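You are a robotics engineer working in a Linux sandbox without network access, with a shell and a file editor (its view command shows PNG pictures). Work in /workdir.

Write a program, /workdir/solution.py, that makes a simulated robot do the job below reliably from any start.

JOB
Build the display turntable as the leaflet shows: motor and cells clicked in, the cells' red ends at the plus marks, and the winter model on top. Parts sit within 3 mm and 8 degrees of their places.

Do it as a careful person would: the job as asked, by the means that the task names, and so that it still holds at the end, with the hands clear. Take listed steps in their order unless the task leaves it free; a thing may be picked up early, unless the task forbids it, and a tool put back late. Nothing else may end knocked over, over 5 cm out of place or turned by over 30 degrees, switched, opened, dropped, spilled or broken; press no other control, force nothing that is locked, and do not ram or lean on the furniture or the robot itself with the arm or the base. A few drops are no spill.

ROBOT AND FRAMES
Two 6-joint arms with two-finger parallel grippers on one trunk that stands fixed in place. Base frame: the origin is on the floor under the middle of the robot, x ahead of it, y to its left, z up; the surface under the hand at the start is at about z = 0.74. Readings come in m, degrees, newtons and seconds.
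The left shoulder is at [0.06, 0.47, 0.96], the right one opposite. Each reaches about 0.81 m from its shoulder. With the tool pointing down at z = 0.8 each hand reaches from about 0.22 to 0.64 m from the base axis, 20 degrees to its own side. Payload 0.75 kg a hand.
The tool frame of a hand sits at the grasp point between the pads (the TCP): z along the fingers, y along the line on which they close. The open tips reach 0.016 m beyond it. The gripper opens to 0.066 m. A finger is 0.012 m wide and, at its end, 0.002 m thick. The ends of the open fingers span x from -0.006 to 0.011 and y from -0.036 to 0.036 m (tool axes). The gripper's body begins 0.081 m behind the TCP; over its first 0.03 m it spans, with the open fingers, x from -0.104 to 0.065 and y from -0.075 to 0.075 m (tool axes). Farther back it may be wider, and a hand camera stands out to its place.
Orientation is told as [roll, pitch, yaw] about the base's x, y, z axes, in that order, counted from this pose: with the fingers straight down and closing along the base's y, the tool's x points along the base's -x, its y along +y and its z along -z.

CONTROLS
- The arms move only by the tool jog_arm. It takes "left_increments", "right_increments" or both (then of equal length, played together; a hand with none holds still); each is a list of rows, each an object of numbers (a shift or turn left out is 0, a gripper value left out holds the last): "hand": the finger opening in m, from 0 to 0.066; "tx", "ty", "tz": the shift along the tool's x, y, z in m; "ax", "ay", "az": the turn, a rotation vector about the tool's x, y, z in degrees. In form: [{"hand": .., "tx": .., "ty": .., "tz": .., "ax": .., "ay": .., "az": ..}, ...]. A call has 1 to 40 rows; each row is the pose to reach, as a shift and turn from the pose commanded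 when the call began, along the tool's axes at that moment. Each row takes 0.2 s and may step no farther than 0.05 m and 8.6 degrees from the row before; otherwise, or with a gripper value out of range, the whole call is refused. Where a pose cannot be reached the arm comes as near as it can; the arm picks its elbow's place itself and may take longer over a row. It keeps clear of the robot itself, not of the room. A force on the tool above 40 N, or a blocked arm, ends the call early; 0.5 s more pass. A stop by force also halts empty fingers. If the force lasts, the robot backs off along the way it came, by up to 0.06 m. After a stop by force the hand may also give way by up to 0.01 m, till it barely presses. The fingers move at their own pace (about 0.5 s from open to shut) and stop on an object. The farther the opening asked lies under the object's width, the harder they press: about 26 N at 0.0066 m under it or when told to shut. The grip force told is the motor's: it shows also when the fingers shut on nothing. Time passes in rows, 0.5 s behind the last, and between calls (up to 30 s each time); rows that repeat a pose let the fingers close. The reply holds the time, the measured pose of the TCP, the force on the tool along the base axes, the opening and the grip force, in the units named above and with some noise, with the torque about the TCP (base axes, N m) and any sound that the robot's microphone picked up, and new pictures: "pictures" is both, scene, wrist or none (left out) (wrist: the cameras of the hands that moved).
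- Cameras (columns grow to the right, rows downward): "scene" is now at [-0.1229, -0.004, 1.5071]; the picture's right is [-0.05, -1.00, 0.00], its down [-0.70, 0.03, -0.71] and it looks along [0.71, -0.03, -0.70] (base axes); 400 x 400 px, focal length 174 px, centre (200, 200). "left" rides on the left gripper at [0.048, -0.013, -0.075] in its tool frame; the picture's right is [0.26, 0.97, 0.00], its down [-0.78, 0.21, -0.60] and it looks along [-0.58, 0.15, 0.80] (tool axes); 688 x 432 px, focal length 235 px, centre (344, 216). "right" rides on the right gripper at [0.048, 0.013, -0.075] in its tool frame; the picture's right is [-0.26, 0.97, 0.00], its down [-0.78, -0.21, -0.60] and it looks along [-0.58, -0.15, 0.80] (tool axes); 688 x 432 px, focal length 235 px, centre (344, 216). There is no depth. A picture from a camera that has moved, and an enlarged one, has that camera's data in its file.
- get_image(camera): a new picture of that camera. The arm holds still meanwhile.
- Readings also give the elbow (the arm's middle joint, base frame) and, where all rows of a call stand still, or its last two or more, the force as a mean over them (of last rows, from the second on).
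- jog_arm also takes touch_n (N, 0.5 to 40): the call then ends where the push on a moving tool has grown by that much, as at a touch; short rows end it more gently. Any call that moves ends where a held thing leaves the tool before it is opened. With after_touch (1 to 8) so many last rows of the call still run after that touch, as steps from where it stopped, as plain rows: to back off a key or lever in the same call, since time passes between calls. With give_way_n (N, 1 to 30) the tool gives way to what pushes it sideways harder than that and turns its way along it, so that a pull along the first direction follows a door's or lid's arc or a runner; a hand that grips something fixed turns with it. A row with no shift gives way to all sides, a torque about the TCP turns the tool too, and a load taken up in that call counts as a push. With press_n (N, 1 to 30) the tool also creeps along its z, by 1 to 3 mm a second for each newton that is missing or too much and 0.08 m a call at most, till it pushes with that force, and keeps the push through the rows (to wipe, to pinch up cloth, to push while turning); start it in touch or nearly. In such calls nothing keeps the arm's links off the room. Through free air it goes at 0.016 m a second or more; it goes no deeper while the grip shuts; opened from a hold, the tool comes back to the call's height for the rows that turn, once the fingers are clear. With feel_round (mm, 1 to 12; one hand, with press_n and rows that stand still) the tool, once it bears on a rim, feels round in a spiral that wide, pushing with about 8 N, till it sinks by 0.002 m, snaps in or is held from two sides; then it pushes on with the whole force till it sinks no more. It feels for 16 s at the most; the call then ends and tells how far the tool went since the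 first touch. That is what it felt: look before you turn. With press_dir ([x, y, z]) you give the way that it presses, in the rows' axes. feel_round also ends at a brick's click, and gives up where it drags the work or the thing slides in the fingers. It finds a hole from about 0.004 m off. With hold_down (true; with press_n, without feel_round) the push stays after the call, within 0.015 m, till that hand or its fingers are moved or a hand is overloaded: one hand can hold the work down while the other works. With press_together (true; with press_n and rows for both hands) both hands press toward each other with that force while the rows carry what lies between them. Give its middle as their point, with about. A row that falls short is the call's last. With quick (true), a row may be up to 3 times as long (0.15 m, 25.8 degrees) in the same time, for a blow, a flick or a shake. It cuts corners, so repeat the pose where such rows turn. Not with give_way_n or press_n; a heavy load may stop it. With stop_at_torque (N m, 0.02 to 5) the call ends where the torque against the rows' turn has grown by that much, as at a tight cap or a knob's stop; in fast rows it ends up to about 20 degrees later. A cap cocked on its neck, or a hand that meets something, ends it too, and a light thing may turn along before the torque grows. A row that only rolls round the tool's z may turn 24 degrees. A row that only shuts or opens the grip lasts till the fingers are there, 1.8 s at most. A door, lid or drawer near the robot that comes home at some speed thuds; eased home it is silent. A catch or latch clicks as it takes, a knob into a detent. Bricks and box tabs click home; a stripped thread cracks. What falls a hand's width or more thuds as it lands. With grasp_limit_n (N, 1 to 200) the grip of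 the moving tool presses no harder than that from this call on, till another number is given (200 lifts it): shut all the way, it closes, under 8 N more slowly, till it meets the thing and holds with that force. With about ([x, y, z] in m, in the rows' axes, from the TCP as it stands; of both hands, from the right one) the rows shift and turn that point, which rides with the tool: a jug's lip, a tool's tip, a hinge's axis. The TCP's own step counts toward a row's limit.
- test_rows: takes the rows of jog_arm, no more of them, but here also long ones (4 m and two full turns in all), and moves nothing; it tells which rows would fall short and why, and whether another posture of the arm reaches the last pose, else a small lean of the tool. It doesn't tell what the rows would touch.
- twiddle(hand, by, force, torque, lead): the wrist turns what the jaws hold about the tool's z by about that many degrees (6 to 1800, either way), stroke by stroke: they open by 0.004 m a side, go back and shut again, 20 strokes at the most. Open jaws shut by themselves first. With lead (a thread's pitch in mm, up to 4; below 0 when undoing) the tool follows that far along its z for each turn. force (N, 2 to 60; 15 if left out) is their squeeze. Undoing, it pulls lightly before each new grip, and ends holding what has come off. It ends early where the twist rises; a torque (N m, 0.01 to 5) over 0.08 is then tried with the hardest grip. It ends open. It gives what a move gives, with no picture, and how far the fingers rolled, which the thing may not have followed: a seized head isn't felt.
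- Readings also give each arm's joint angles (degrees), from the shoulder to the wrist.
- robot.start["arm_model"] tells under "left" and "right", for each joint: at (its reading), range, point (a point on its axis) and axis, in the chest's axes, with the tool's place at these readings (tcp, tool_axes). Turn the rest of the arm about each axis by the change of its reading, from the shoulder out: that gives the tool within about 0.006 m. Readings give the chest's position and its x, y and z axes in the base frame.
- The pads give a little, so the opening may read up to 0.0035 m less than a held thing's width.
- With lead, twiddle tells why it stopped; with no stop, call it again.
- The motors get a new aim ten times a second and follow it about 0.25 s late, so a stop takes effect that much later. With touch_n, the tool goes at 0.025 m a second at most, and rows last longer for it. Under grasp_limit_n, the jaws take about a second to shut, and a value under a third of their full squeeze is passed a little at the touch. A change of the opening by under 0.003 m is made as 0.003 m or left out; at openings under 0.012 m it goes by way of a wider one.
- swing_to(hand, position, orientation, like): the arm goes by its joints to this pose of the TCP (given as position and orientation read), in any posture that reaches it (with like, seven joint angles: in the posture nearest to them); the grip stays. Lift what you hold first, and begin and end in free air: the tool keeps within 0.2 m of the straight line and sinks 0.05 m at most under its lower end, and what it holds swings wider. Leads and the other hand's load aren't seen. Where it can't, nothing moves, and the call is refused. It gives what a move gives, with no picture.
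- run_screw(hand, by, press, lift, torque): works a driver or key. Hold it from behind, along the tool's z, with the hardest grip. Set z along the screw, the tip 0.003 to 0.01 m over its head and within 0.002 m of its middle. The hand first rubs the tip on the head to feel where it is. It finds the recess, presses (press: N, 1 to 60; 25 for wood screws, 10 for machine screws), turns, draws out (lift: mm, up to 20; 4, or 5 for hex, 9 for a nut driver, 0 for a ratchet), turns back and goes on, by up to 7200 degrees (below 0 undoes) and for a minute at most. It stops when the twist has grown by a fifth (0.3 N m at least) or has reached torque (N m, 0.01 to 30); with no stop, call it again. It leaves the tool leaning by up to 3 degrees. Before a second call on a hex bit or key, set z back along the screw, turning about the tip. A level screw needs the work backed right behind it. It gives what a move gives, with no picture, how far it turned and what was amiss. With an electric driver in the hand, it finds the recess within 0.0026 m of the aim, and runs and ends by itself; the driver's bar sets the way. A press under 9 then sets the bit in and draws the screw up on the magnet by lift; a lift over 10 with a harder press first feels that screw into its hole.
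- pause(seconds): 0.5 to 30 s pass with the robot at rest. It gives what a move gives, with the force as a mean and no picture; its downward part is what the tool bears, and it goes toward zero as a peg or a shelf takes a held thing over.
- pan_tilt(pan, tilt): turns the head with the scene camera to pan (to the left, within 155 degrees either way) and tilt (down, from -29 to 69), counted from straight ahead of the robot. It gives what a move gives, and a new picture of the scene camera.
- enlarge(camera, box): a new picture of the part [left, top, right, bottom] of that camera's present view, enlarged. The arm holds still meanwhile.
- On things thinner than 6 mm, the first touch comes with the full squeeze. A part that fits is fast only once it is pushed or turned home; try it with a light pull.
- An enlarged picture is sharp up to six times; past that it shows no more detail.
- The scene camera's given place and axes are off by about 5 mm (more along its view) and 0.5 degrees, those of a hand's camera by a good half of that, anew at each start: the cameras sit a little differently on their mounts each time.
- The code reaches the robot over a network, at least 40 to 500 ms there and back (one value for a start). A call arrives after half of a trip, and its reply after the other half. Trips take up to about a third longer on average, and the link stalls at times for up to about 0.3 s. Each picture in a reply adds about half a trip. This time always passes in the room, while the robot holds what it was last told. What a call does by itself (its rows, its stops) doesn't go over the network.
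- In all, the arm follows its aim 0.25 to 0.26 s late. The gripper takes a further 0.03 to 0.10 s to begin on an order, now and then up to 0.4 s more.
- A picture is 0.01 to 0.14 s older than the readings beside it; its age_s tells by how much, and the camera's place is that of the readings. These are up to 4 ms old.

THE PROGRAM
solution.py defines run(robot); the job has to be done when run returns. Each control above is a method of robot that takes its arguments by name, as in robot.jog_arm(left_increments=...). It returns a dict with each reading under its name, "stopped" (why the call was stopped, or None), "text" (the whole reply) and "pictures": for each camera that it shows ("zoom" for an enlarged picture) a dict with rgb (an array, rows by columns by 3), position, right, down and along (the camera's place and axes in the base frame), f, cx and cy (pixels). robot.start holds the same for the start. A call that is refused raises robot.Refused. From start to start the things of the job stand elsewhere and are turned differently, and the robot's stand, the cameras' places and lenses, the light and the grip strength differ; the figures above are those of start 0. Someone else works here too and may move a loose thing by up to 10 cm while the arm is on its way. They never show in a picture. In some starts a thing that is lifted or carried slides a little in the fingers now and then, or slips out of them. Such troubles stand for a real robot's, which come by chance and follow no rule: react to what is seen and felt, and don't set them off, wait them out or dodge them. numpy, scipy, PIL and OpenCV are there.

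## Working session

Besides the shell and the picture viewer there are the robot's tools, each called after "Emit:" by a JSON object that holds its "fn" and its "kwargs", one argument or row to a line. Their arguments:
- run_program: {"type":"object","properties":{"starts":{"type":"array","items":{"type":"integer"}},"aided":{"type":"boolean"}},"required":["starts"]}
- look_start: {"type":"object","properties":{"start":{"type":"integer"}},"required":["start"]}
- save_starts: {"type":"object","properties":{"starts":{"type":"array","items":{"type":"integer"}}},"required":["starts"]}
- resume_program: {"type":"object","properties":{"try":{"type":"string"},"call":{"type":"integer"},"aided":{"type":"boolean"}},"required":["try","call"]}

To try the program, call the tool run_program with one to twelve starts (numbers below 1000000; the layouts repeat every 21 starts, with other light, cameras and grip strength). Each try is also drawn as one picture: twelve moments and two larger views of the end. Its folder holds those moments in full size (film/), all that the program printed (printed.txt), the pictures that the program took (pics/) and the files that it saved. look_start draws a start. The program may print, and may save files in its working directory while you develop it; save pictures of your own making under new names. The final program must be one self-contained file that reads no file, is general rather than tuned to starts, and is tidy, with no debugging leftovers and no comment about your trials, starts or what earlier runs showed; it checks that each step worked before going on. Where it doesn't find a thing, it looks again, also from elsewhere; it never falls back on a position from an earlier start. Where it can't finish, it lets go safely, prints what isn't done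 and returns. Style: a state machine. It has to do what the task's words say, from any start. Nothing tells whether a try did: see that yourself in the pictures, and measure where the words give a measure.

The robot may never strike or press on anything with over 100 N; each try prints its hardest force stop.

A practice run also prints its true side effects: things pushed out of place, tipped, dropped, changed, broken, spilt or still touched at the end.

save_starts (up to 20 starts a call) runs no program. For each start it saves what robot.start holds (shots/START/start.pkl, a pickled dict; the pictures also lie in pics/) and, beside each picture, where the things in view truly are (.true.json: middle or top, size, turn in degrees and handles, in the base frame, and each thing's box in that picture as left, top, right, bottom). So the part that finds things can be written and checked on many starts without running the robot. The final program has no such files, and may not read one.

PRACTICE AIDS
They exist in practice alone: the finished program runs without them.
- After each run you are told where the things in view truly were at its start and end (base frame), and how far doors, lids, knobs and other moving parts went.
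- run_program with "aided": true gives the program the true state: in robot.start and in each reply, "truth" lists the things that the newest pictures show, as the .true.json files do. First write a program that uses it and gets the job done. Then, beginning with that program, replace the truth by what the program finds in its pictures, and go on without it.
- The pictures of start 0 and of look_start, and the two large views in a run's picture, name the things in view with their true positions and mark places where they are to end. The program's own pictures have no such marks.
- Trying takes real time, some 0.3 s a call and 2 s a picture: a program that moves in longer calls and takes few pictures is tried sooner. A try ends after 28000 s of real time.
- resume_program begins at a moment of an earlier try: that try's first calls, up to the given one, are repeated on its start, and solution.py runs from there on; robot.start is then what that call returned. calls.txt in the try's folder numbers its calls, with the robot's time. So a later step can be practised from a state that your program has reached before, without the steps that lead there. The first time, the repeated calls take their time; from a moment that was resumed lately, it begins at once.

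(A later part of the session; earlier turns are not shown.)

View /workdir/runs/002_start1/pics/000_scene.png

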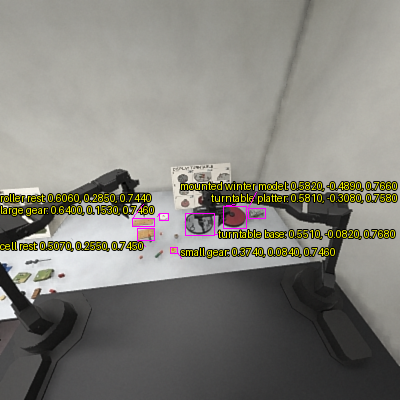

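View /workdir/runs/002_start1/pics/000_right.png

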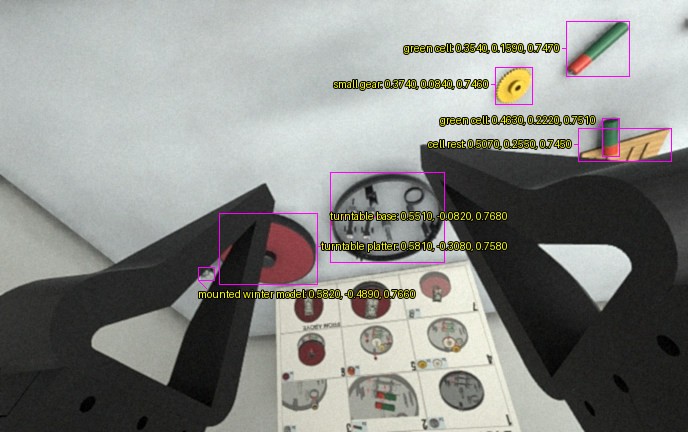

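```bash
cd /workdir; python3 -c "
import json,glob,pickle
for s in range(20):
    th={}
    seen=[]
    for c in ['scene','left','right']:
        for t in json.load(open(f'shots/{s}/pics/000_{c}.true.json'))['things']:
            k=(t['name'],tuple(t['centre']))
            th[k]=t
    st=pickle.load(open(f'shots/{s}/start.pkl','rb'))
    print('START',s, st['left_position'],st['right_position'],st['head pan, tilt'], st['pictures']['scene']['position'], st['pictures']['scene']['f'], st['pictures']['left']['f'], st['pictures']['right']['f'],st['chest position'])
    for k,t in sorted(th.items()):
        print('   ',t['name'],t['centre'],t['size'],t['yaw'],t['tilt'],t['foot_top_z'], {a:b for a,b in t.items() if a not in ('name','centre','size','yaw','tilt','foot_top_z','box')} or '')
"
```

```text
START 0 [0.3651, 0.2019, 0.9995] [0.3424, -0.0843, 1.0145] [-2.7, 44.6] [-0.1229 -0.004   1.5071] 174.0 234.6 234.6 [-0.0, 0.0002, 0.9601]
    cell rest [0.496, 0.285, 0.745] [0.1, 0.064, 0.01] -90.0 0 [0.74, 0.749] 
    green cell [0.36, 0.119, 0.747] [0.05, 0.014, 0.014] 4.0 0 [0.74, 0.754] 
    green cell [0.459, 0.186, 0.747] [0.05, 0.014, 0.014] -166.0 0 [0.74, 0.754] 
    large gear [0.676, 0.297, 0.746] [0.056, 0.056, 0.013] -86.0 0 [0.74, 0.753] 
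    mounted winter model [0.46, -0.432, 0.766] [0.05, 0.134, 0.052] -118.0 0 [0.74, 0.792] 
    orange roller [0.42, 0.108, 0.749] [0.019, 0.018, 0.018] 151.0 0 [0.74, 0.758] 
    roller rest [0.606, 0.285, 0.744] [0.13, 0.05, 0.009] -90.0 0 [0.74, 0.749] 
    small gear [0.569, 0.177, 0.746] [0.034, 0.034, 0.013] 102.0 0 [0.74, 0.753] 
    small motor [0.377, 0.027, 0.752] [0.024, 0.024, 0.024] -135.0 0 [0.74, 0.764] 
    turntable base [0.557, 0.032, 0.768] [0.184, 0.186, 0.056] -91.0 0 [0.74, 0.796] 
    turntable platter [0.447, -0.248, 0.758] [0.182, 0.182, 0.037] 16.0 0 [0.74, 0.777] 
START 1 [0.3991, 0.2142, 1.011] [0.3315, -0.1192, 0.9818] [-6.8, 40.0] [-0.1199 -0.0103  1.514 ] 154.7 234.6 234.6 [-0.0, 0.0, 0.96]
    cell rest [0.507, 0.255, 0.745] [0.1, 0.064, 0.01] -81.0 0 [0.74, 0.749] 
    green cell [0.354, 0.159, 0.747] [0.05, 0.014, 0.014] -46.0 0 [0.74, 0.754] 
    green cell [0.463, 0.222, 0.751] [0.05, 0.014, 0.014] 18.0 15 [0.738, 0.763] 
    large gear [0.64, 0.153, 0.746] [0.056, 0.056, 0.013] -20.0 0 [0.74, 0.753] 
    mounted winter model [0.582, -0.489, 0.766] [0.05, 0.134, 0.052] 11.0 0 [0.74, 0.792] 
    orange roller [0.345, 0.253, 0.749] [0.019, 0.018, 0.018] 35.0 0 [0.74, 0.758] 
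    orange roller [0.489, 0.16, 0.749] [0.019, 0.018, 0.018] 101.0 0 [0.74, 0.758] 
    orange roller [0.699, 0.432, 0.749] [0.019, 0.018, 0.018] 78.0 0 [0.74, 0.758] 
    roller rest [0.606, 0.285, 0.744] [0.13, 0.05, 0.009] -90.0 0 [0.74, 0.749] 
    small gear [0.374, 0.084, 0.746] [0.034, 0.034, 0.013] 125.0 0 [0.74, 0.753] 
    small motor [0.46, 0.066, 0.752] [0.024, 0.024, 0.024] -93.0 0 [0.74, 0.764] 
    turntable base [0.551, -0.082, 0.768] [0.184, 0.186, 0.056] -16.0 0 [0.74, 0.796] 
    turntable platter [0.581, -0.308, 0.758] [0.182, 0.182, 0.037] 179.0 0 [0.74, 0.777] 
START 2 [0.306, 0.7344, 0.9722] [0.2791, -0.0734, 1.0647] [-16.1, 52.1] [-0.1329 -0.0215  1.4966] 155.5 234.6 234.6 [0.0, -0.0001, 0.9601]
    armoured car chassis [0.351, 1.03, 0.772] [0.2, 0.054, 0.021] -90.0 0 [0.762, 0.783] 
    green cell [0.401, 0.139, 0.747] [0.05, 0.014, 0.014] -31.0 0 [0.74, 0.754] 
    large gear [0.642, 0.138, 0.746] [0.056, 0.056, 0.013] -73.0 0 [0.74, 0.753] 
    model fuel can [0.291, 0.62, 0.751] [0.02, 0.01, 0.022] -75.0 0 [0.74, 0.762] 
    model gun [0.388, 0.787, 0.746] [0.114, 0.024, 0.012] -87.0 0 [0.74, 0.752] 
    model tool chest [0.221, 0.69, 0.748] [0.019, 0.041, 0.016] -80.0 0 [0.74, 0.755] 
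    mounted winter model [0.377, -0.504, 0.766] [0.05, 0.134, 0.052] -89.0 0 [0.74, 0.792] 
    small gear [0.633, -0.052, 0.746] [0.034, 0.034, 0.013] -156.0 0 [0.74, 0.753] 
    turntable base [0.481, -0.016, 0.768] [0.184, 0.186, 0.056] -87.0 0 [0.74, 0.796] 
    turntable platter [0.581, -0.259, 0.758] [0.182, 0.182, 0.037] -69.0 0 [0.74, 0.777] 
    turret shell [0.306, 0.708, 0.752] [0.064, 0.05, 0.024] -84.0 0 [0.74, 0.764] 
START 3 [0.4249, 0.2545, 0.9967] [0.3431, -0.081, 1.0421] [-5.2, 52.6] [-0.1307 -0.007   1.4958] 170.4 234.6 234.6 [-0.0001, -0.0002, 0.9599]
    cell rest [0.496, 0.285, 0.745] [0.1, 0.064, 0.01] -90.0 0 [0.74, 0.749] 
    green cell [0.334, 0.261, 0.747] [0.05, 0.014, 0.014] -84.0 0 [0.74, 0.754] 
    green cell [0.387, 0.384, 0.747] [0.05, 0.014, 0.014] 8.0 0 [0.74, 0.754] 
    large gear [0.42, 0.001, 0.746] [0.056, 0.056, 0.013] -15.0 0 [0.74, 0.753] 
    mounted winter model [0.605, -0.353, 0.766] [0.05, 0.134, 0.052] 9.0 0 [0.74, 0.792] 
    orange roller [0.584, 0.149, 0.749] [0.019, 0.018, 0.018] 45.0 0 [0.74, 0.758] 
    orange roller [0.671, 0.18, 0.749] [0.019, 0.018, 0.018] 179.0 0 [0.74, 0.758] 
    orange roller [0.736, 0.324, 0.749] [0.019, 0.018, 0.018] 124.0 0 [0.74, 0.758] 
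    roller rest [0.606, 0.285, 0.744] [0.13, 0.05, 0.009] -90.0 0 [0.74, 0.749] 
    small gear [0.467, -0.144, 0.746] [0.034, 0.034, 0.013] -119.0 0 [0.74, 0.753] 
    small motor [0.379, 0.131, 0.752] [0.024, 0.024, 0.024] 122.0 0 [0.74, 0.764] 
    turntable base [0.591, -0.004, 0.768] [0.184, 0.186, 0.056] -4.0 0 [0.74, 0.796] 
    turntable platter [0.418, -0.292, 0.758] [0.182, 0.182, 0.037] 174.0 0 [0.74, 0.777] 
START 4 [0.3679, 0.1971, 1.0039] [0.3413, -0.0854, 1.0002] [-0.2, 42.5] [-1.2120e-01 -4.0000e-04  1.5102e+00] 155.6 234.6 234.6 [0.0001, 0.0001, 0.9599]
    cell rest [0.496, 0.285, 0.745] [0.1, 0.064, 0.01] -90.0 0 [0.74, 0.749] 
    green cell [0.442, 0.292, 0.75] [0.05, 0.014, 0.014] -4.0 8 [0.74, 0.761] 
    green cell [0.475, 0.207, 0.747] [0.05, 0.014, 0.014] -146.0 0 [0.74, 0.754] 
    large gear [0.569, 0.156, 0.746] [0.056, 0.056, 0.013] -113.0 0 [0.74, 0.753] 
    mounted winter model [0.371, -0.353, 0.766] [0.05, 0.134, 0.052] 89.0 0 [0.74, 0.792] 
    orange roller [0.527, 0.371, 0.749] [0.019, 0.018, 0.018] -109.0 0 [0.74, 0.758] 
    orange roller [0.554, 0.302, 0.749] [0.019, 0.018, 0.018] -84.0 0 [0.74, 0.758] 
    orange roller [0.681, 0.179, 0.749] [0.019, 0.018, 0.018] -161.0 0 [0.74, 0.758] 
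    roller rest [0.606, 0.285, 0.744] [0.13, 0.05, 0.009] -90.0 0 [0.74, 0.749] 
    small gear [0.308, 0.149, 0.746] [0.034, 0.034, 0.013] 175.0 0 [0.74, 0.753] 
    small motor [0.433, 0.155, 0.752] [0.024, 0.024, 0.024] -20.0 0 [0.74, 0.764] 
    turntable base [0.468, -0.015, 0.768] [0.184, 0.186, 0.056] -93.0 0 [0.74, 0.796] 
    turntable platter [0.577, -0.265, 0.758] [0.182, 0.182, 0.037] 166.0 0 [0.74, 0.777] 
START 5 [0.4289, 0.3333, 0.9737] [0.2819, -0.06, 1.0759] [0.0, 58.5] [-1.3680e-01 -1.0000e-04  1.4883e+00] 165.1 234.6 234.6 [0.0, 0.0001, 0.9599]
    cell rest [0.51, 0.234, 0.745] [0.1, 0.064, 0.01] -90.0 0 [0.74, 0.749] 
    green cell [0.411, 0.233, 0.747] [0.05, 0.014, 0.014] -64.0 0 [0.74, 0.754] 
    large gear [0.443, 0.405, 0.746] [0.056, 0.056, 0.013] -104.0 0 [0.74, 0.753] 
    model aerial [0.466, 0.63, 0.776] [0.014, 0.014, 0.072] -90.0 0 [0.74, 0.812] 
    model fuel can [0.291, 0.62, 0.751] [0.02, 0.01, 0.022] -75.0 0 [0.74, 0.762] 
    mounted winter model [0.58, -0.441, 0.766] [0.05, 0.134, 0.052] 61.0 0 [0.74, 0.792] 
    orange roller [0.473, 0.369, 0.749] [0.019, 0.018, 0.018] 49.0 43 [0.736, 0.762] 
    orange roller [0.533, 0.132, 0.749] [0.019, 0.018, 0.018] -127.0 0 [0.74, 0.758] 
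    orange roller [0.705, 0.384, 0.749] [0.019, 0.018, 0.018] -154.0 0 [0.74, 0.758] 
    roller rest [0.606, 0.285, 0.744] [0.13, 0.05, 0.009] -90.0 0 [0.74, 0.749] 
    small gear [0.727, 0.234, 0.746] [0.034, 0.034, 0.013] 118.0 0 [0.74, 0.753] 
    small motor [0.439, 0.122, 0.752] [0.024, 0.024, 0.024] -35.0 0 [0.74, 0.764] 
    turntable base [0.59, -0.032, 0.768] [0.184, 0.186, 0.056] 99.0 0 [0.74, 0.796] 
    turntable platter [0.546, -0.261, 0.758] [0.182, 0.182, 0.037] -84.0 0 [0.74, 0.777] 
START 6 [0.3485, 0.2298, 1.0475] [0.3364, -0.1051, 0.98] [-1.5, 53.9] [-0.1317 -0.002   1.4941] 205.2 234.6 234.6 [0.0003, -0.0001, 0.9601]
    cell rest [0.501, 0.305, 0.745] [0.1, 0.064, 0.01] -96.0 0 [0.74, 0.749] 
    green cell [0.509, 0.208, 0.747] [0.05, 0.014, 0.014] 173.0 0 [0.74, 0.754] 
    green cell [0.54, 0.295, 0.752] [0.05, 0.014, 0.014] -170.0 122 [0.737, 0.766] 
    large gear [0.386, 0.277, 0.746] [0.056, 0.056, 0.013] 85.0 0 [0.74, 0.753] 
    mounted winter model [0.624, -0.405, 0.766] [0.05, 0.134, 0.052] -106.0 0 [0.74, 0.792] 
    orange roller [0.393, 0.173, 0.749] [0.019, 0.018, 0.018] -127.0 0 [0.74, 0.758] 
    orange roller [0.621, 0.176, 0.749] [0.019, 0.018, 0.018] -35.0 0 [0.74, 0.758] 
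    orange roller [0.662, 0.351, 0.749] [0.019, 0.018, 0.018] 121.0 0 [0.74, 0.758] 
    roller rest [0.606, 0.285, 0.744] [0.13, 0.05, 0.009] -90.0 0 [0.74, 0.749] 
    small gear [0.711, 0.28, 0.746] [0.034, 0.034, 0.013] -90.0 0 [0.74, 0.753] 
    small motor [0.543, 0.139, 0.752] [0.024, 0.024, 0.024] -166.0 0 [0.74, 0.764] 
    turntable base [0.495, -0.035, 0.768] [0.184, 0.186, 0.056] -88.0 0 [0.74, 0.796] 
    turntable leaflet [0.746, -0.09, 0.873] [0.42, 0.193, 0.265] -80.0 0 [0.74, 1.005] 
    turntable platter [0.392, -0.28, 0.758] [0.182, 0.182, 0.037] -177.0 0 [0.74, 0.777] 
START 7 [0.3685, 0.1963, 1.0291] [0.3412, -0.0859, 0.9925] [4.3, 43.1] [-0.1219  0.0064  1.5093] 153.3 234.6 234.6 [0.0001, 0.0002, 0.96]
    cell rest [0.511, 0.291, 0.745] [0.1, 0.064, 0.01] -76.0 0 [0.74, 0.749] 
    green cell [0.398, 0.402, 0.747] [0.05, 0.014, 0.014] -147.0 0 [0.74, 0.754] 
    green cell [0.442, 0.277, 0.747] [0.05, 0.014, 0.014] -105.0 149 [0.737, 0.757] 
    large gear [0.659, 0.18, 0.746] [0.056, 0.056, 0.013] 0.0 0 [0.74, 0.753] 
    mounted winter model [0.567, -0.472, 0.766] [0.05, 0.134, 0.052] 3.0 0 [0.74, 0.792] 
    orange roller [0.433, 0.162, 0.749] [0.019, 0.018, 0.018] -68.0 0 [0.74, 0.758] 
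    orange roller [0.544, -0.047, 0.749] [0.019, 0.018, 0.018] 174.0 0 [0.74, 0.758] 
    roller rest [0.606, 0.285, 0.744] [0.13, 0.05, 0.009] -90.0 0 [0.74, 0.749] 
    small gear [0.512, -0.104, 0.746] [0.034, 0.034, 0.013] -170.0 0 [0.74, 0.753] 
    small motor [0.58, 0.157, 0.752] [0.024, 0.024, 0.024] -82.0 0 [0.74, 0.764] 
    turntable base [0.375, -0.073, 0.768] [0.184, 0.186, 0.056] 97.0 0 [0.74, 0.796] 
    turntable platter [0.59, -0.264, 0.758] [0.182, 0.182, 0.037] -178.0 0 [0.74, 0.777] 
START 8 [0.3603, 0.21, 0.9732] [0.3275, -0.1304, 0.9993] [-8.6, 41.2] [-0.1212 -0.013   1.5121] 169.2 234.6 234.6 [-0.0002, 0.0002, 0.9598]
    cell rest [0.546, 0.285, 0.745] [0.1, 0.064, 0.01] -90.0 0 [0.74, 0.749] 
    green cell [0.396, 0.232, 0.747] [0.05, 0.014, 0.014] -31.0 0 [0.74, 0.754] 
    green cell [0.599, 0.431, 0.747] [0.05, 0.014, 0.014] -131.0 0 [0.74, 0.754] 
    large gear [0.63, 0.136, 0.746] [0.056, 0.056, 0.013] 149.0 0 [0.74, 0.753] 
    mounted winter model [0.593, -0.45, 0.766] [0.05, 0.134, 0.052] 76.0 0 [0.74, 0.792] 
    orange roller [0.657, 0.412, 0.749] [0.019, 0.018, 0.018] 57.0 0 [0.74, 0.758] 
    orange roller [0.733, 0.31, 0.749] [0.019, 0.018, 0.018] -149.0 0 [0.74, 0.758] 
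    roller rest [0.656, 0.285, 0.744] [0.13, 0.05, 0.009] -90.0 0 [0.74, 0.749] 
    small gear [0.463, 0.206, 0.746] [0.034, 0.034, 0.013] -141.0 0 [0.74, 0.753] 
    small motor [0.472, 0.109, 0.752] [0.024, 0.024, 0.024] 1.0 0 [0.74, 0.764] 
    turntable base [0.545, -0.035, 0.768] [0.184, 0.186, 0.056] -174.0 0 [0.74, 0.796] 
    turntable platter [0.528, -0.269, 0.758] [0.182, 0.182, 0.037] -16.0 0 [0.74, 0.777] 
START 9 [0.3219, 0.1459, 1.0567] [0.2721, -0.0956, 1.0778] [-12.2, 58.2] [-0.1381 -0.015   1.4886] 164.9 234.6 234.6 [0.0, -0.0001, 0.96]
    cell rest [0.496, 0.285, 0.745] [0.1, 0.064, 0.01] -90.0 0 [0.74, 0.749] 
    green cell [0.336, 0.064, 0.747] [0.05, 0.014, 0.014] -30.0 0 [0.74, 0.754] 
    green cell [0.456, 0.211, 0.747] [0.05, 0.014, 0.014] 5.0 0 [0.74, 0.754] 
    large gear [0.658, 0.12, 0.746] [0.056, 0.056, 0.013] -146.0 0 [0.74, 0.753] 
    mounted winter model [0.422, -0.463, 0.766] [0.05, 0.134, 0.052] -26.0 0 [0.74, 0.792] 
    orange roller [0.443, 0.051, 0.749] [0.019, 0.018, 0.018] 84.0 0 [0.74, 0.758] 
    orange roller [0.478, 0.165, 0.749] [0.019, 0.018, 0.018] -165.0 0 [0.74, 0.758] 
    orange roller [0.544, 0.127, 0.749] [0.019, 0.018, 0.018] 27.0 0 [0.74, 0.758] 
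    roller rest [0.606, 0.285, 0.744] [0.13, 0.05, 0.009] -90.0 0 [0.74, 0.749] 
    small gear [0.411, -0.062, 0.746] [0.034, 0.034, 0.013] -25.0 0 [0.74, 0.753] 
    small motor [0.332, 0.001, 0.752] [0.024, 0.024, 0.024] 61.0 0 [0.74, 0.764] 
    turntable base [0.574, -0.04, 0.768] [0.184, 0.186, 0.056] -91.0 0 [0.74, 0.796] 
    turntable platter [0.566, -0.266, 0.758] [0.182, 0.182, 0.037] -168.0 0 [0.74, 0.777] 
START 10 [0.3249, 0.1382, 1.0389] [0.3329, -0.1158, 0.9947] [-1.6, 52.7] [-0.1304 -0.0021  1.4957] 168.1 234.6 234.6 [0.0001, -0.0002, 0.9601]
    cell rest [0.496, 0.285, 0.745] [0.1, 0.064, 0.01] -90.0 0 [0.74, 0.749] 
    green cell [0.32, 0.185, 0.747] [0.05, 0.014, 0.014] -103.0 0 [0.74, 0.754] 
    green cell [0.533, 0.353, 0.747] [0.05, 0.014, 0.014] -64.0 0 [0.74, 0.754] 
    large gear [0.286, -0.008, 0.746] [0.056, 0.056, 0.013] 134.0 0 [0.74, 0.753] 
    mounted winter model [0.402, -0.394, 0.766] [0.05, 0.134, 0.052] 146.0 0 [0.74, 0.792] 
    orange roller [0.387, 0.168, 0.749] [0.019, 0.018, 0.018] -142.0 0 [0.74, 0.758] 
    orange roller [0.58, 0.186, 0.749] [0.019, 0.018, 0.018] 85.0 0 [0.74, 0.758] 
    roller rest [0.606, 0.285, 0.744] [0.13, 0.05, 0.009] -90.0 0 [0.74, 0.749] 
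    small gear [0.522, 0.137, 0.746] [0.034, 0.034, 0.013] 101.0 0 [0.74, 0.753] 
    small motor [0.315, 0.095, 0.752] [0.024, 0.024, 0.024] -140.0 0 [0.74, 0.764] 
    turntable base [0.567, -0.014, 0.768] [0.184, 0.186, 0.056] -88.0 0 [0.74, 0.796] 
    turntable platter [0.573, -0.261, 0.758] [0.182, 0.182, 0.037] 1.0 0 [0.74, 0.777] 
START 11 [0.315, 0.1604, 1.0402] [0.336, -0.1048, 0.9844] [-5.3, 53.4] [-0.1315 -0.007   1.4948] 171.3 234.6 234.6 [-0.0001, -0.0, 0.9599]
    cell rest [0.496, 0.285, 0.745] [0.1, 0.064, 0.01] -90.0 0 [0.74, 0.749] 
    green cell [0.347, 0.184, 0.747] [0.05, 0.014, 0.014] -21.0 0 [0.74, 0.754] 
    green cell [0.412, 0.345, 0.747] [0.05, 0.014, 0.014] -144.0 0 [0.74, 0.754] 
    large gear [0.603, 0.113, 0.746] [0.056, 0.056, 0.013] -93.0 0 [0.74, 0.753] 
    mounted winter model [0.532, -0.466, 0.766] [0.05, 0.134, 0.052] 38.0 0 [0.74, 0.792] 
    orange roller [0.52, 0.075, 0.749] [0.019, 0.018, 0.018] -148.0 0 [0.74, 0.758] 
    orange roller [0.629, 0.035, 0.749] [0.019, 0.018, 0.018] 85.0 0 [0.74, 0.758] 
    orange roller [0.724, 0.268, 0.749] [0.019, 0.018, 0.018] -85.0 0 [0.74, 0.758] 
    roller rest [0.606, 0.285, 0.744] [0.13, 0.05, 0.009] -90.0 0 [0.74, 0.749] 
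    small gear [0.565, 0.391, 0.746] [0.034, 0.034, 0.013] -43.0 0 [0.74, 0.753] 
    small motor [0.493, 0.179, 0.752] [0.024, 0.024, 0.024] -148.0 0 [0.74, 0.764] 
    turntable base [0.388, -0.035, 0.768] [0.184, 0.186, 0.056] -178.0 0 [0.74, 0.796] 
    turntable platter [0.481, -0.272, 0.758] [0.182, 0.182, 0.037] 8.0 0 [0.74, 0.777] 
START 12 [0.4318, 0.3807, 1.0351] [0.3495, -0.0444, 0.9971] [-3.9, 55.1] [-0.1331 -0.0052  1.4927] 196.8 234.6 234.6 [-0.0, 0.0001, 0.96]
    cell rest [0.496, 0.285, 0.745] [0.1, 0.064, 0.01] -90.0 0 [0.74, 0.749] 
    green cell [0.53, 0.159, 0.747] [0.05, 0.014, 0.014] 120.0 0 [0.74, 0.754] 
    green cell [0.583, 0.175, 0.747] [0.05, 0.014, 0.014] 57.0 0 [0.74, 0.754] 
    large gear [0.749, 0.395, 0.746] [0.056, 0.056, 0.013] -27.0 0 [0.74, 0.753] 
    model aerial [0.466, 0.63, 0.776] [0.014, 0.014, 0.072] -90.0 0 [0.74, 0.812] 
    model fuel can [0.291, 0.62, 0.751] [0.02, 0.01, 0.022] -75.0 0 [0.74, 0.762] 
    mounted winter model [0.532, -0.442, 0.766] [0.05, 0.134, 0.052] -60.0 0 [0.74, 0.792] 
    orange roller [0.565, 0.037, 0.749] [0.019, 0.018, 0.018] -135.0 0 [0.74, 0.758] 
    orange roller [0.629, 0.45, 0.749] [0.019, 0.018, 0.018] 99.0 0 [0.74, 0.758] 
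    orange roller [0.679, 0.239, 0.749] [0.019, 0.018, 0.018] -29.0 0 [0.74, 0.758] 
    roller rest [0.606, 0.285, 0.744] [0.13, 0.05, 0.009] -90.0 0 [0.74, 0.749] 
    small gear [0.56, -0.015, 0.746] [0.034, 0.034, 0.013] 26.0 0 [0.74, 0.753] 
    small motor [0.409, 0.145, 0.752] [0.024, 0.024, 0.024] 22.0 0 [0.74, 0.764] 
    turntable base [0.384, -0.024, 0.768] [0.184, 0.186, 0.056] -129.0 0 [0.74, 0.796] 
    turntable platter [0.518, -0.267, 0.758] [0.182, 0.182, 0.037] -88.0 0 [0.74, 0.777] 
START 13 [0.3159, 0.1581, 1.0617] [0.3376, -0.1017, 0.992] [-4.3, 51.1] [-0.129  -0.0058  1.4979] 174.9 234.6 234.6 [0.0, -0.0, 0.96]
    cell rest [0.496, 0.285, 0.745] [0.1, 0.064, 0.01] -90.0 0 [0.74, 0.749] 
    green cell [0.557, 0.231, 0.747] [0.05, 0.014, 0.014] -36.0 0 [0.74, 0.754] 
    green cell [0.587, 0.14, 0.747] [0.05, 0.014, 0.014] 124.0 0 [0.74, 0.754] 
    large gear [0.369, 0.223, 0.746] [0.056, 0.056, 0.013] -136.0 0 [0.74, 0.753] 
    mounted winter model [0.56, -0.461, 0.766] [0.05, 0.134, 0.052] 179.0 0 [0.74, 0.792] 
    orange roller [0.321, 0.006, 0.749] [0.019, 0.018, 0.018] 12.0 0 [0.74, 0.758] 
    orange roller [0.457, 0.177, 0.749] [0.019, 0.018, 0.018] 144.0 0 [0.74, 0.758] 
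    orange roller [0.653, -0.056, 0.749] [0.019, 0.018, 0.018] 29.0 0 [0.74, 0.758] 
    small gear [0.706, 0.359, 0.746] [0.034, 0.034, 0.013] -45.0 0 [0.74, 0.753] 
    small motor [0.451, 0.111, 0.752] [0.024, 0.024, 0.024] -3.0 0 [0.74, 0.764] 
    turntable base [0.518, -0.046, 0.768] [0.184, 0.186, 0.056] -174.0 0 [0.74, 0.796] 
    turntable platter [0.585, -0.264, 0.758] [0.182, 0.182, 0.037] -85.0 0 [0.74, 0.777] 
START 14 [0.3033, 0.1821, 1.0681] [0.3977, -0.1901, 0.9837] [-3.3, 51.2] [-0.129  -0.0044  1.4978] 158.6 234.6 234.6 [-0.0002, 0.0001, 0.9601]
    cell rest [0.496, 0.285, 0.745] [0.1, 0.064, 0.01] -90.0 0 [0.74, 0.749] 
    green cell [0.362, 0.316, 0.747] [0.05, 0.014, 0.014] 8.0 0 [0.74, 0.754] 
    green cell [0.554, 0.262, 0.747] [0.05, 0.014, 0.014] 86.0 0 [0.74, 0.754] 
    large gear [0.443, 0.132, 0.746] [0.056, 0.056, 0.013] -148.0 0 [0.74, 0.753] 
    mounted winter model [0.706, -0.356, 0.766] [0.05, 0.134, 0.052] -12.0 0 [0.74, 0.792] 
    orange roller [0.451, -0.066, 0.749] [0.019, 0.018, 0.018] 131.0 0 [0.74, 0.758] 
    orange roller [0.592, 0.108, 0.749] [0.019, 0.018, 0.018] -19.0 0 [0.74, 0.758] 
    orange roller [0.731, 0.292, 0.749] [0.019, 0.018, 0.018] 130.0 0 [0.74, 0.758] 
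    small gear [0.363, 0.205, 0.746] [0.034, 0.034, 0.013] -149.0 0 [0.74, 0.753] 
    small motor [0.545, 0.171, 0.752] [0.024, 0.024, 0.024] -85.0 0 [0.74, 0.764] 
    turntable base [0.579, -0.025, 0.768] [0.184, 0.186, 0.056] 178.0 0 [0.74, 0.796] 
    turntable leaflet [0.792, -0.03, 0.873] [0.42, 0.193, 0.265] -90.0 0 [0.74, 1.005] 
    turntable platter [0.482, -0.276, 0.758] [0.182, 0.182, 0.037] -176.0 0 [0.74, 0.777] 
START 15 [0.3247, 0.7189, 1.0591] [0.3214, -0.1454, 1.0437] [-9.5, 43.6] [-0.1231 -0.014   1.5086] 184.2 234.6 234.6 [-0.0001, 0.0002, 0.96]
    armoured car chassis [0.351, 1.03, 0.772] [0.2, 0.054, 0.021] -90.0 0 [0.762, 0.783] 
    large gear [0.512, 0.156, 0.746] [0.056, 0.056, 0.013] 150.0 0 [0.74, 0.753] 
    model aerial [0.466, 0.63, 0.776] [0.014, 0.014, 0.072] -90.0 0 [0.74, 0.812] 
    model fuel can [0.291, 0.62, 0.751] [0.02, 0.01, 0.022] -75.0 0 [0.74, 0.762] 
    model gun [0.388, 0.787, 0.746] [0.114, 0.024, 0.012] -87.0 0 [0.74, 0.752] 
    model tool chest [0.221, 0.69, 0.748] [0.019, 0.041, 0.016] -80.0 0 [0.74, 0.755] 
    mounted winter model [0.586, -0.502, 0.766] [0.05, 0.134, 0.052] 179.0 0 [0.74, 0.792] 
    orange roller [0.389, 0.212, 0.749] [0.019, 0.018, 0.018] -114.0 0 [0.74, 0.758] 
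    orange roller [0.426, -0.082, 0.749] [0.019, 0.018, 0.018] 15.0 0 [0.74, 0.758] 
    small gear [0.416, 0.152, 0.746] [0.034, 0.034, 0.013] 9.0 0 [0.74, 0.753] 
    small motor [0.394, 0.089, 0.752] [0.024, 0.024, 0.024] -82.0 0 [0.74, 0.764] 
    turntable base [0.569, -0.038, 0.768] [0.184, 0.186, 0.056] 168.0 0 [0.74, 0.796] 
    turntable platter [0.421, -0.261, 0.758] [0.182, 0.182, 0.037] -91.0 0 [0.74, 0.777] 
    turret shell [0.306, 0.708, 0.752] [0.064, 0.05, 0.024] -84.0 0 [0.74, 0.764] 
START 16 [0.3098, 0.1703, 1.0675] [0.2818, -0.0593, 0.9507] [-8.2, 61.2] [-0.1407 -0.0096  1.485 ] 160.8 234.6 234.6 [0.0001, -0.0001, 0.9598]
    cell rest [0.496, 0.285, 0.745] [0.1, 0.064, 0.01] -90.0 0 [0.74, 0.749] 
    green cell [0.387, 0.219, 0.747] [0.05, 0.014, 0.014] -36.0 0 [0.74, 0.754] 
    green cell [0.556, 0.329, 0.747] [0.05, 0.014, 0.014] 43.0 56 [0.737, 0.757] 
    large gear [0.568, 0.171, 0.746] [0.056, 0.056, 0.013] 8.0 0 [0.74, 0.753] 
    mounted winter model [0.436, -0.512, 0.766] [0.05, 0.134, 0.052] -144.0 0 [0.74, 0.792] 
    orange roller [0.452, 0.4, 0.749] [0.019, 0.018, 0.018] -88.0 0 [0.74, 0.758] 
    orange roller [0.561, 0.238, 0.749] [0.019, 0.018, 0.018] 82.0 0 [0.74, 0.758] 
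    orange roller [0.724, 0.353, 0.749] [0.019, 0.018, 0.018] -90.0 0 [0.74, 0.758] 
    small gear [0.438, 0.123, 0.746] [0.034, 0.034, 0.013] 70.0 0 [0.74, 0.753] 
    small motor [0.38, 0.063, 0.752] [0.024, 0.024, 0.024] -4.0 0 [0.74, 0.764] 
    turntable base [0.576, -0.02, 0.768] [0.184, 0.186, 0.056] 94.0 0 [0.74, 0.796] 
    turntable platter [0.48, -0.295, 0.758] [0.182, 0.182, 0.037] -140.0 0 [0.74, 0.777] 
START 17 [0.4491, 0.3064, 1.0087] [0.3348, -0.1094, 1.0131] [0.5, 55.6] [-1.3350e-01  6.0000e-04  1.4919e+00] 181.9 234.6 234.6 [0.0001, -0.0, 0.9601]
    cell rest [0.496, 0.285, 0.745] [0.1, 0.064, 0.01] -90.0 0 [0.74, 0.749] 
    green cell [0.408, 0.182, 0.747] [0.05, 0.014, 0.014] 111.0 0 [0.74, 0.754] 
    green cell [0.551, 0.373, 0.747] [0.05, 0.014, 0.014] 95.0 0 [0.74, 0.754] 
    large gear [0.639, 0.417, 0.746] [0.056, 0.056, 0.013] -23.0 0 [0.74, 0.753] 
    model aerial [0.466, 0.63, 0.776] [0.014, 0.014, 0.072] -90.0 0 [0.74, 0.812] 
    model fuel can [0.291, 0.62, 0.751] [0.02, 0.01, 0.022] -75.0 0 [0.74, 0.762] 
    mounted winter model [0.576, -0.24, 0.766] [0.05, 0.134, 0.052] -174.0 0 [0.74, 0.792] 
    orange roller [0.46, 0.117, 0.749] [0.019, 0.018, 0.018] 102.0 0 [0.74, 0.758] 
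    orange roller [0.521, 0.107, 0.749] [0.019, 0.018, 0.018] -85.0 0 [0.74, 0.758] 
    orange roller [0.581, 0.122, 0.749] [0.019, 0.018, 0.018] -175.0 0 [0.74, 0.758] 
    roller rest [0.606, 0.285, 0.744] [0.13, 0.05, 0.009] -90.0 0 [0.74, 0.749] 
    small gear [0.383, 0.367, 0.746] [0.034, 0.034, 0.013] 32.0 0 [0.74, 0.753] 
    small motor [0.499, 0.165, 0.752] [0.024, 0.024, 0.024] -170.0 0 [0.74, 0.764] 
    turntable base [0.543, -0.027, 0.768] [0.184, 0.186, 0.056] -90.0 0 [0.74, 0.796] 
    turntable platter [0.365, -0.271, 0.758] [0.182, 0.182, 0.037] -63.0 0 [0.74, 0.777] 
START 18 [0.307, 0.1756, 1.0632] [0.3454, -0.0674, 1.0107] [-4.0, 44.2] [-0.1227 -0.0058  1.5076] 158.4 234.6 234.6 [0.0002, 0.0, 0.9602]
    cell rest [0.496, 0.285, 0.745] [0.1, 0.064, 0.01] -90.0 0 [0.74, 0.749] 
    green cell [0.412, 0.287, 0.747] [0.05, 0.014, 0.014] 64.0 0 [0.74, 0.754] 
    green cell [0.587, 0.296, 0.751] [0.05, 0.014, 0.014] 0.0 10 [0.74, 0.763] 
    large gear [0.298, 0.001, 0.746] [0.056, 0.056, 0.013] 151.0 0 [0.74, 0.753] 
    mounted winter model [0.543, -0.466, 0.766] [0.05, 0.134, 0.052] -148.0 0 [0.74, 0.792] 
    orange roller [0.562, 0.131, 0.749] [0.019, 0.018, 0.018] 10.0 0 [0.74, 0.758] 
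    orange roller [0.564, 0.219, 0.749] [0.019, 0.018, 0.018] 35.0 0 [0.74, 0.758] 
    orange roller [0.698, 0.324, 0.749] [0.019, 0.018, 0.018] -171.0 0 [0.74, 0.758] 
    small gear [0.423, 0.355, 0.746] [0.034, 0.034, 0.013] 169.0 0 [0.74, 0.753] 
    small motor [0.332, 0.143, 0.752] [0.024, 0.024, 0.024] 134.0 0 [0.74, 0.764] 
    turntable base [0.556, 0.002, 0.768] [0.184, 0.186, 0.056] -83.0 0 [0.74, 0.796] 
    turntable platter [0.522, -0.225, 0.758] [0.182, 0.182, 0.037] 5.0 0 [0.74, 0.777] 
START 19 [0.3783, 0.2695, 1.0037] [0.3435, -0.077, 0.9883] [-9.2, 45.6] [-0.1248 -0.0133  1.5057] 165.6 234.6 234.6 [0.0001, 0.0001, 0.9599]
    cell rest [0.496, 0.285, 0.745] [0.1, 0.064, 0.01] -90.0 0 [0.74, 0.749] 
    green cell [0.38, 0.262, 0.747] [0.05, 0.014, 0.014] -49.0 0 [0.74, 0.754] 
    green cell [0.498, 0.184, 0.747] [0.05, 0.014, 0.014] -56.0 0 [0.74, 0.754] 
    large gear [0.638, 0.149, 0.746] [0.056, 0.056, 0.013] 126.0 0 [0.74, 0.753] 
    model aerial [0.466, 0.63, 0.776] [0.014, 0.014, 0.072] -90.0 0 [0.74, 0.812] 
    model fuel can [0.291, 0.62, 0.751] [0.02, 0.01, 0.022] -75.0 0 [0.74, 0.762] 
    mounted winter model [0.532, -0.515, 0.766] [0.05, 0.134, 0.052] -179.0 0 [0.74, 0.792] 
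    orange roller [0.417, 0.343, 0.749] [0.019, 0.018, 0.018] 25.0 0 [0.74, 0.758] 
    orange roller [0.623, 0.437, 0.749] [0.019, 0.018, 0.018] 13.0 0 [0.74, 0.758] 
    orange roller [0.678, 0.279, 0.749] [0.019, 0.018, 0.018] -95.0 0 [0.74, 0.758] 
    roller rest [0.606, 0.285, 0.744] [0.13, 0.05, 0.009] -90.0 0 [0.74, 0.749] 
    small gear [0.699, 0.379, 0.746] [0.034, 0.034, 0.013] 84.0 0 [0.74, 0.753] 
    small motor [0.552, 0.186, 0.752] [0.024, 0.024, 0.024] 43.0 0 [0.74, 0.764] 
    turntable base [0.449, 0.013, 0.768] [0.184, 0.186, 0.056] 156.0 0 [0.74, 0.796] 
    turntable platter [0.442, -0.271, 0.758] [0.182, 0.182, 0.037] -122.0 0 [0.74, 0.777] 
```

```bash
mkdir -p /workdir/dev; cd /workdir; cat > solution.py <<'EOF'
import numpy as np
from scipy.spatial.transform import Rotation as Rot
from PIL import Image

R0 = np.diag([-1., 1., -1.])
def rpy2R(o): return Rot.from_euler('xyz', o, degrees=True).as_matrix() @ R0
def R2rpy(R): return Rot.from_matrix(R @ R0.T).as_euler('xyz', degrees=True)

def run(robot):
    s = robot.start
    print(s.keys())
    print([m for m in dir(robot) if not m.startswith('_')])
    r = robot.swing_to(hand='left', position=[0.3,0.45,1.05], orientation=[0,0,0])
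    print(r['text'])
    r = robot.swing_to(hand='right', position=[0.3,-0.5,1.05], orientation=[0,0,0])
    print(r['text'])
    r = robot.pan_tilt(pan=0, tilt=38)
    print(r['text'])
    print(r.keys())
    r = robot.enlarge(camera='scene', box=[150,150,250,250])
    print(r['text'], {k:(v if k!='rgb' else v.shape) for k,v in r['pictures']['zoom'].items()})
    r = robot.enlarge(camera='scene', box=[165,160,235,215])
    print(r['text'], {k:(v if k!='rgb' else v.shape) for k,v in r['pictures']['zoom'].items()})
    r = robot.enlarge(camera='scene', box=[100,180,300,280])
    print(r['text'], {k:(v if k!='rgb' else v.shape) for k,v in r['pictures']['zoom'].items()})
    r = robot.swing_to(hand='right', position=[0.52,-0.05,0.98], orientation=[0,-10,0])
    print(r['text'])
    r = robot.get_image(camera='right')
    for box in ([244,100,544,300],[150,0,400,200],[350,0,600,200],[150,200,400,400],[350,200,600,400]):
        r = robot.enlarge(camera='right', box=box)
        print(r['text'], {k:(v if k!='rgb' else v.shape) for k,v in r['pictures']['zoom'].items()})
EOF
```

```text
(no output)
```

Emit:
{"fn": "run_program", "kwargs": {
  "starts": [0],
  "aided": true
}}

```text
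start 0: the program crashed; ended at 5 s after 7 calls; force stops 0; side effects: none; picture: runs/003_start0/film.png
truly, at the start (base frame, m): turntable base middle [0.557, 0.032, 0.768], turned -91.0 degrees; small gear middle [0.569, 0.177, 0.746], turned 102.0 degrees; large gear middle [0.676, 0.297, 0.746], turned -86.0 degrees; orange roller middle [0.42, 0.108, 0.749], turned 151.0 degrees; turntable platter middle [0.447, -0.248, 0.758], turned 16.0 degrees; mounted winter model middle [0.46, -0.432, 0.766], turned -118.0 degrees; small motor middle [0.377, 0.027, 0.752], turned -135.0 degrees; green cell middle [0.459, 0.186, 0.747], turned -166.0 degrees; green cell middle [0.36, 0.119, 0.747], turned 4.0 degrees; cell rest middle [0.496, 0.285, 0.745], turned -90.0 degrees; roller rest middle [0.606, 0.285, 0.744], turned -90.0 degrees
truly, at the end (base frame, m): turntable base middle [0.557, 0.032, 0.768], turned -91.0 degrees; small gear middle [0.569, 0.177, 0.746], turned 102.0 degrees; large gear middle [0.676, 0.297, 0.746], turned -86.0 degrees; orange roller middle [0.548, 0.443, 0.749], turned -146.0 degrees; orange roller middle [0.42, 0.108, 0.749], turned 151.0 degrees; orange roller middle [0.609, 0.417, 0.749], turned -160.0 degrees; turntable platter middle [0.447, -0.248, 0.758], turned 16.0 degrees; mounted winter model middle [0.46, -0.432, 0.766], turned -118.0 degrees; small motor middle [0.377, 0.027, 0.752], turned -135.0 degrees; green cell middle [0.459, 0.186, 0.747], turned -166.0 degrees; green cell middle [0.36, 0.119, 0.747], turned 4.0 degrees; model fuel can middle [0.291, 0.62, 0.751], turned -75.0 degrees; model aerial middle [0.466, 0.63, 0.776], turned -90.0 degrees; model tool chest middle [0.221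, 0.69, 0.748], turned -80.0 degrees; turret shell middle [0.306, 0.708, 0.752], turned -84.0 degrees; cell rest middle [0.496, 0.285, 0.745], turned -90.0 degrees
8.0, 4.7]
left_elbow: [0.0048, 0.4751, 1.2609]
right_position: [0.3006, -0.4993, 1.0457]
right_orientation: [0.3, 1.0, 0.1]
right_contact_force: [4.1, -1.5, 1.4]
right_wrist_torque: [0.05, 0.08, 0.01]
right_finger_gap: 0.066
right_gripper_force: 0.1
right_joint angles: [-7.0, -21.3, 0.0, 114.3, 0.2, 88.1, -7.2]
right_elbow: [0.0069, -0.4632, 1.261]
chest position: [-0.0, 0.0002, 0.9601]
chest axes: [[1.0, 0.0, 0.0], [0.0, 1.0, 0.0], [0.0, 0.0, 1.0]]
head pan, tilt: [0.0, 38.0]
dict_keys(['stopped', 'text', 'time_s', 'left_position', 'left_orientation', 'left_contact_force', 'left_wrist_torque', 'left_finger_gap', 'left_gripper_force', 'left_joint angles', 'left_elbow', 'right_position', 'right_orientation', 'right_contact_force', 'right_wrist_torque', 'right_finger_gap', 'right_gripper_force', 'right_joint angles', 'right_elbow', 'chest position', 'chest axes', 'head pan, tilt', 'truth', 'pictures'])
4.00 times; it has an f, cx and cy of its own {'position': array([-0.1179,  0.    ,  1.517 ]), 'right': array([ 3.e-04, -1.e+00,  0.e+00]), 'down': array([-6.161e-01, -2.000e-04, -7.877e-01]), 'along': array([ 7.877e-01,  3.000e-04, -6.161e-01]), 'f': 695.9, 'cx': 200.0, 'cy': 200.0, 'age_s': 0.025, 'rgb': (400, 400, 3)}
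5.71 times; it has an f, cx and cy of its own {'position': array([-0.1179,  0.    ,  1.517 ]), 'right': array([ 3.e-04, -1.e+00,  0.e+00]), 'down': array([-6.161e-01, -2.000e-04, -7.877e-01]), 'along': array([ 7.877e-01,  3.000e-04, -6.161e-01]), 'f': 994.2, 'cx': 200.0, 'cy': 271.4, 'age_s': 0.025, 'rgb': (400, 400, 3)}
2.00 times; it has an f, cx and cy of its own {'position': array([-0.1179,  0.    ,  1.517 ]), 'right': array([ 3.e-04, -1.e+00,  0.e+00]), 'down': array([-6.161e-01, -2.000e-04, -7.877e-01]), 'along': array([ 7.877e-01,  3.000e-04, -6.161e-01]), 'f': 348.0, 'cx': 200.0, 'cy': 140.0, 'age_s': 0.035, 'rgb': (400, 400, 3)}
Traceback (most recent call last):
  File "solution.py", line 26, in run
    r = robot.swing_to(hand='right', position=[0.52,-0.05,0.98], orientation=[0,-10,0])
Refused: it found no way there; nothing moved
```

```bash
cd /workdir; ls -R runs/003_start0; head -c 2500 runs/003_start0/printed.txt; cat runs/003_start0/calls.txt
```

```text
runs/003_start0:
calls.txt
film
film.png
pics
printed.txt
solution.py

runs/003_start0/film:
00_0s.png
01_0s.png
02_0s.png
03_5s.png
04_5s.png
05_5s.png
06_5s.png
07_5s.png
08_5s.png
09_5s.png
10_5s.png
11_5s.png

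runs/003_start0/pics:
000_left.json
000_left.png
000_right.json
000_right.png
000_scene.json
000_scene.png
003_scene.json
003_scene.png
004_zoom.json
004_zoom.png
005_zoom.json
005_zoom.png
006_zoom.json
006_zoom.png
dict_keys(['stopped', 'text', 'time_s', 'left_position', 'left_orientation', 'left_contact_force', 'left_wrist_torque', 'left_finger_gap', 'left_gripper_force', 'left_joint angles', 'left_elbow', 'right_position', 'right_orientation', 'right_contact_force', 'right_wrist_torque', 'right_finger_gap', 'right_gripper_force', 'right_joint angles', 'right_elbow', 'chest position', 'chest axes', 'head pan, tilt', 'truth', 'pictures', 'arm_model'])
['Refused', 'start']
time_s: 1.5
left_position: [0.3025, 0.4494, 1.0464]
left_orientation: [0.1, 0.6, 0.0]
left_contact_force: [3.4, -1.0, 1.2]
left_wrist_torque: [0.03, -0.14, 0.02]
left_finger_gap: 0.066
left_gripper_force: 0.0
left_joint angles: [4.9, -21.4, 0.0, 114.3, -0.1, 87.8, 4.9]
left_elbow: [0.0061, 0.4748, 1.261]
right_position: [0.3423, -0.0843, 1.0146]
right_orientation: [-0.9, 0.6, 0.3]
right_contact_force: [-0.9, -1.9, -1.5]
right_wrist_torque: [0.08, -0.1, -0.04]
right_finger_gap: 0.066
right_gripper_force: 0.1
right_joint angles: [53.8, 25.3, 0.0, 63.1, 0.0, 92.7, 53.5]
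right_elbow: [0.1672, -0.3231, 1.206]
chest position: [-0.0, 0.0002, 0.9601]
chest axes: [[1.0, 0.0001, 0.0], [-0.0001, 1.0, 0.0], [0.0, 0.0, 1.0]]
head pan, tilt: [-2.7, 44.6]
time_s: 3.4
left_position: [0.3014, 0.45, 1.0462]
left_orientation: [0.1, 0.8, 0.0]
left_contact_force: [3.6, -0.5, 0.1]
left_wrist_torque: [0.04, -0.1, 0.01]
left_finger_gap: 0.066
left_gripper_force: 0.2
left_joint angles: [4.7, -21.5, 0.0, 114.4, 0.0, 87.9, 4.7]
left_elbow: [0.0048, 0.4751, 1.2609]
right_position: [0.3016, -0.4993, 1.0467]
right_orientation: [0.3, 1.0, 0.1]
right_contact_force: [4.4, -0.6, 1.3]
right_wrist_torque: [0.04, 0.13, -0.01]
right_finger_gap: 0.066
right_gripper_force: 0.0
right_joint angles: [-7.0, -21.2, 0.0, 114.0, 0.2, 88.2, -7.2]
right_elbow: [0.008, -0.464, 1.2611]
chest position: [-0.0, 0.0002, 0.9601]
chest axes: [[1.0, -0.0001, 0.0], [0.0001, 1.0, 0.0], [0.0, 0.0, 1.0]]
head pan, tilt: [-2.7, 44.6]
time_s: 4.6
left_position: [0.3012, 0.4501, 1.0461]
left_orientation: [0.1, 0.8, 0.0]
left_contact_force: [3.7, 0.2, 1.2]
left_wrist_torque: [0.04, -0.11, 0.02]
left_finger_gap: 0.066
left_gripper_force: 0.1
left_joint angles: [4.7, -21.6, 0.0, 114.4, 0.0, 88.0, 4.7]
left_elbow: [0.0048, 0.4751, 1.2609]
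right_position: [0.3006, -0.4993, 1.0457]
right_orientation: [0.3, 1.0, 0.1]
right_contact_force: [4.1, -1.5, 1.4]
right_wrist_torque: [0.05, 0.08, 0.01]
right_finger_gap: 0.066
right_gripper_force: 0.1
right_joint angles: [-7.0, -21 1.5 s swing_to
2 3.4 s swing_to
3 4.6 s pan_tilt
4 4.7 s enlarge
5 4.8 s enlarge
6 4.9 s enlarge
```

View /workdir/runs/003_start0/film.png

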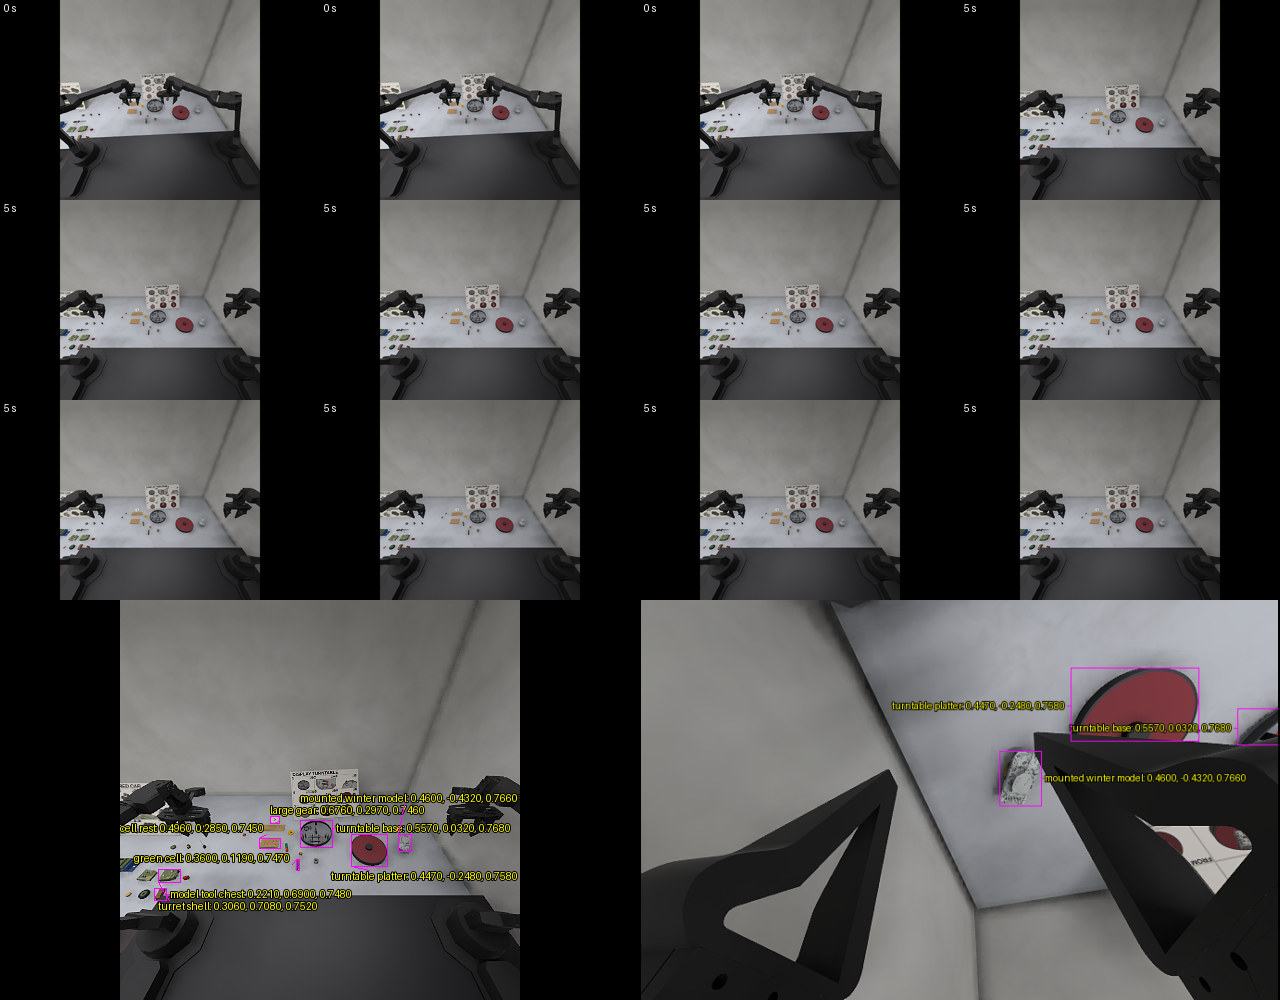

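```bash
cd /workdir; cat > dev/mont.py <<'EOF'
import sys
from PIL import Image, ImageDraw
# usage: mont.py out cols scale files...
out, cols, sc = sys.argv[1], int(sys.argv[2]), float(sys.argv[3])
ims=[Image.open(f).convert('RGB') for f in sys.argv[4:]]
ims=[i.resize((int(i.width*sc),int(i.height*sc)),Image.LANCZOS) for i in ims]
w=max(i.width for i in ims); h=max(i.height for i in ims)
rows=(len(ims)+cols-1)//cols
M=Image.new('RGB',(w*cols,h*rows))
for k,(i,f) in enumerate(zip(ims,sys.argv[4:])):
    ImageDraw.Draw(i).text((3,3),f.split('/')[-1],fill=(0,255,255))
    M.paste(i,((k%cols)*w,(k//cols)*h))
M.save(out)
EOF
python3 dev/mont.py /tmp/m.png 2 2 runs/003_start0/pics/00[456]_zoom.png runs/003_start0/pics/003_scene.png
```

```text
(no output)
```

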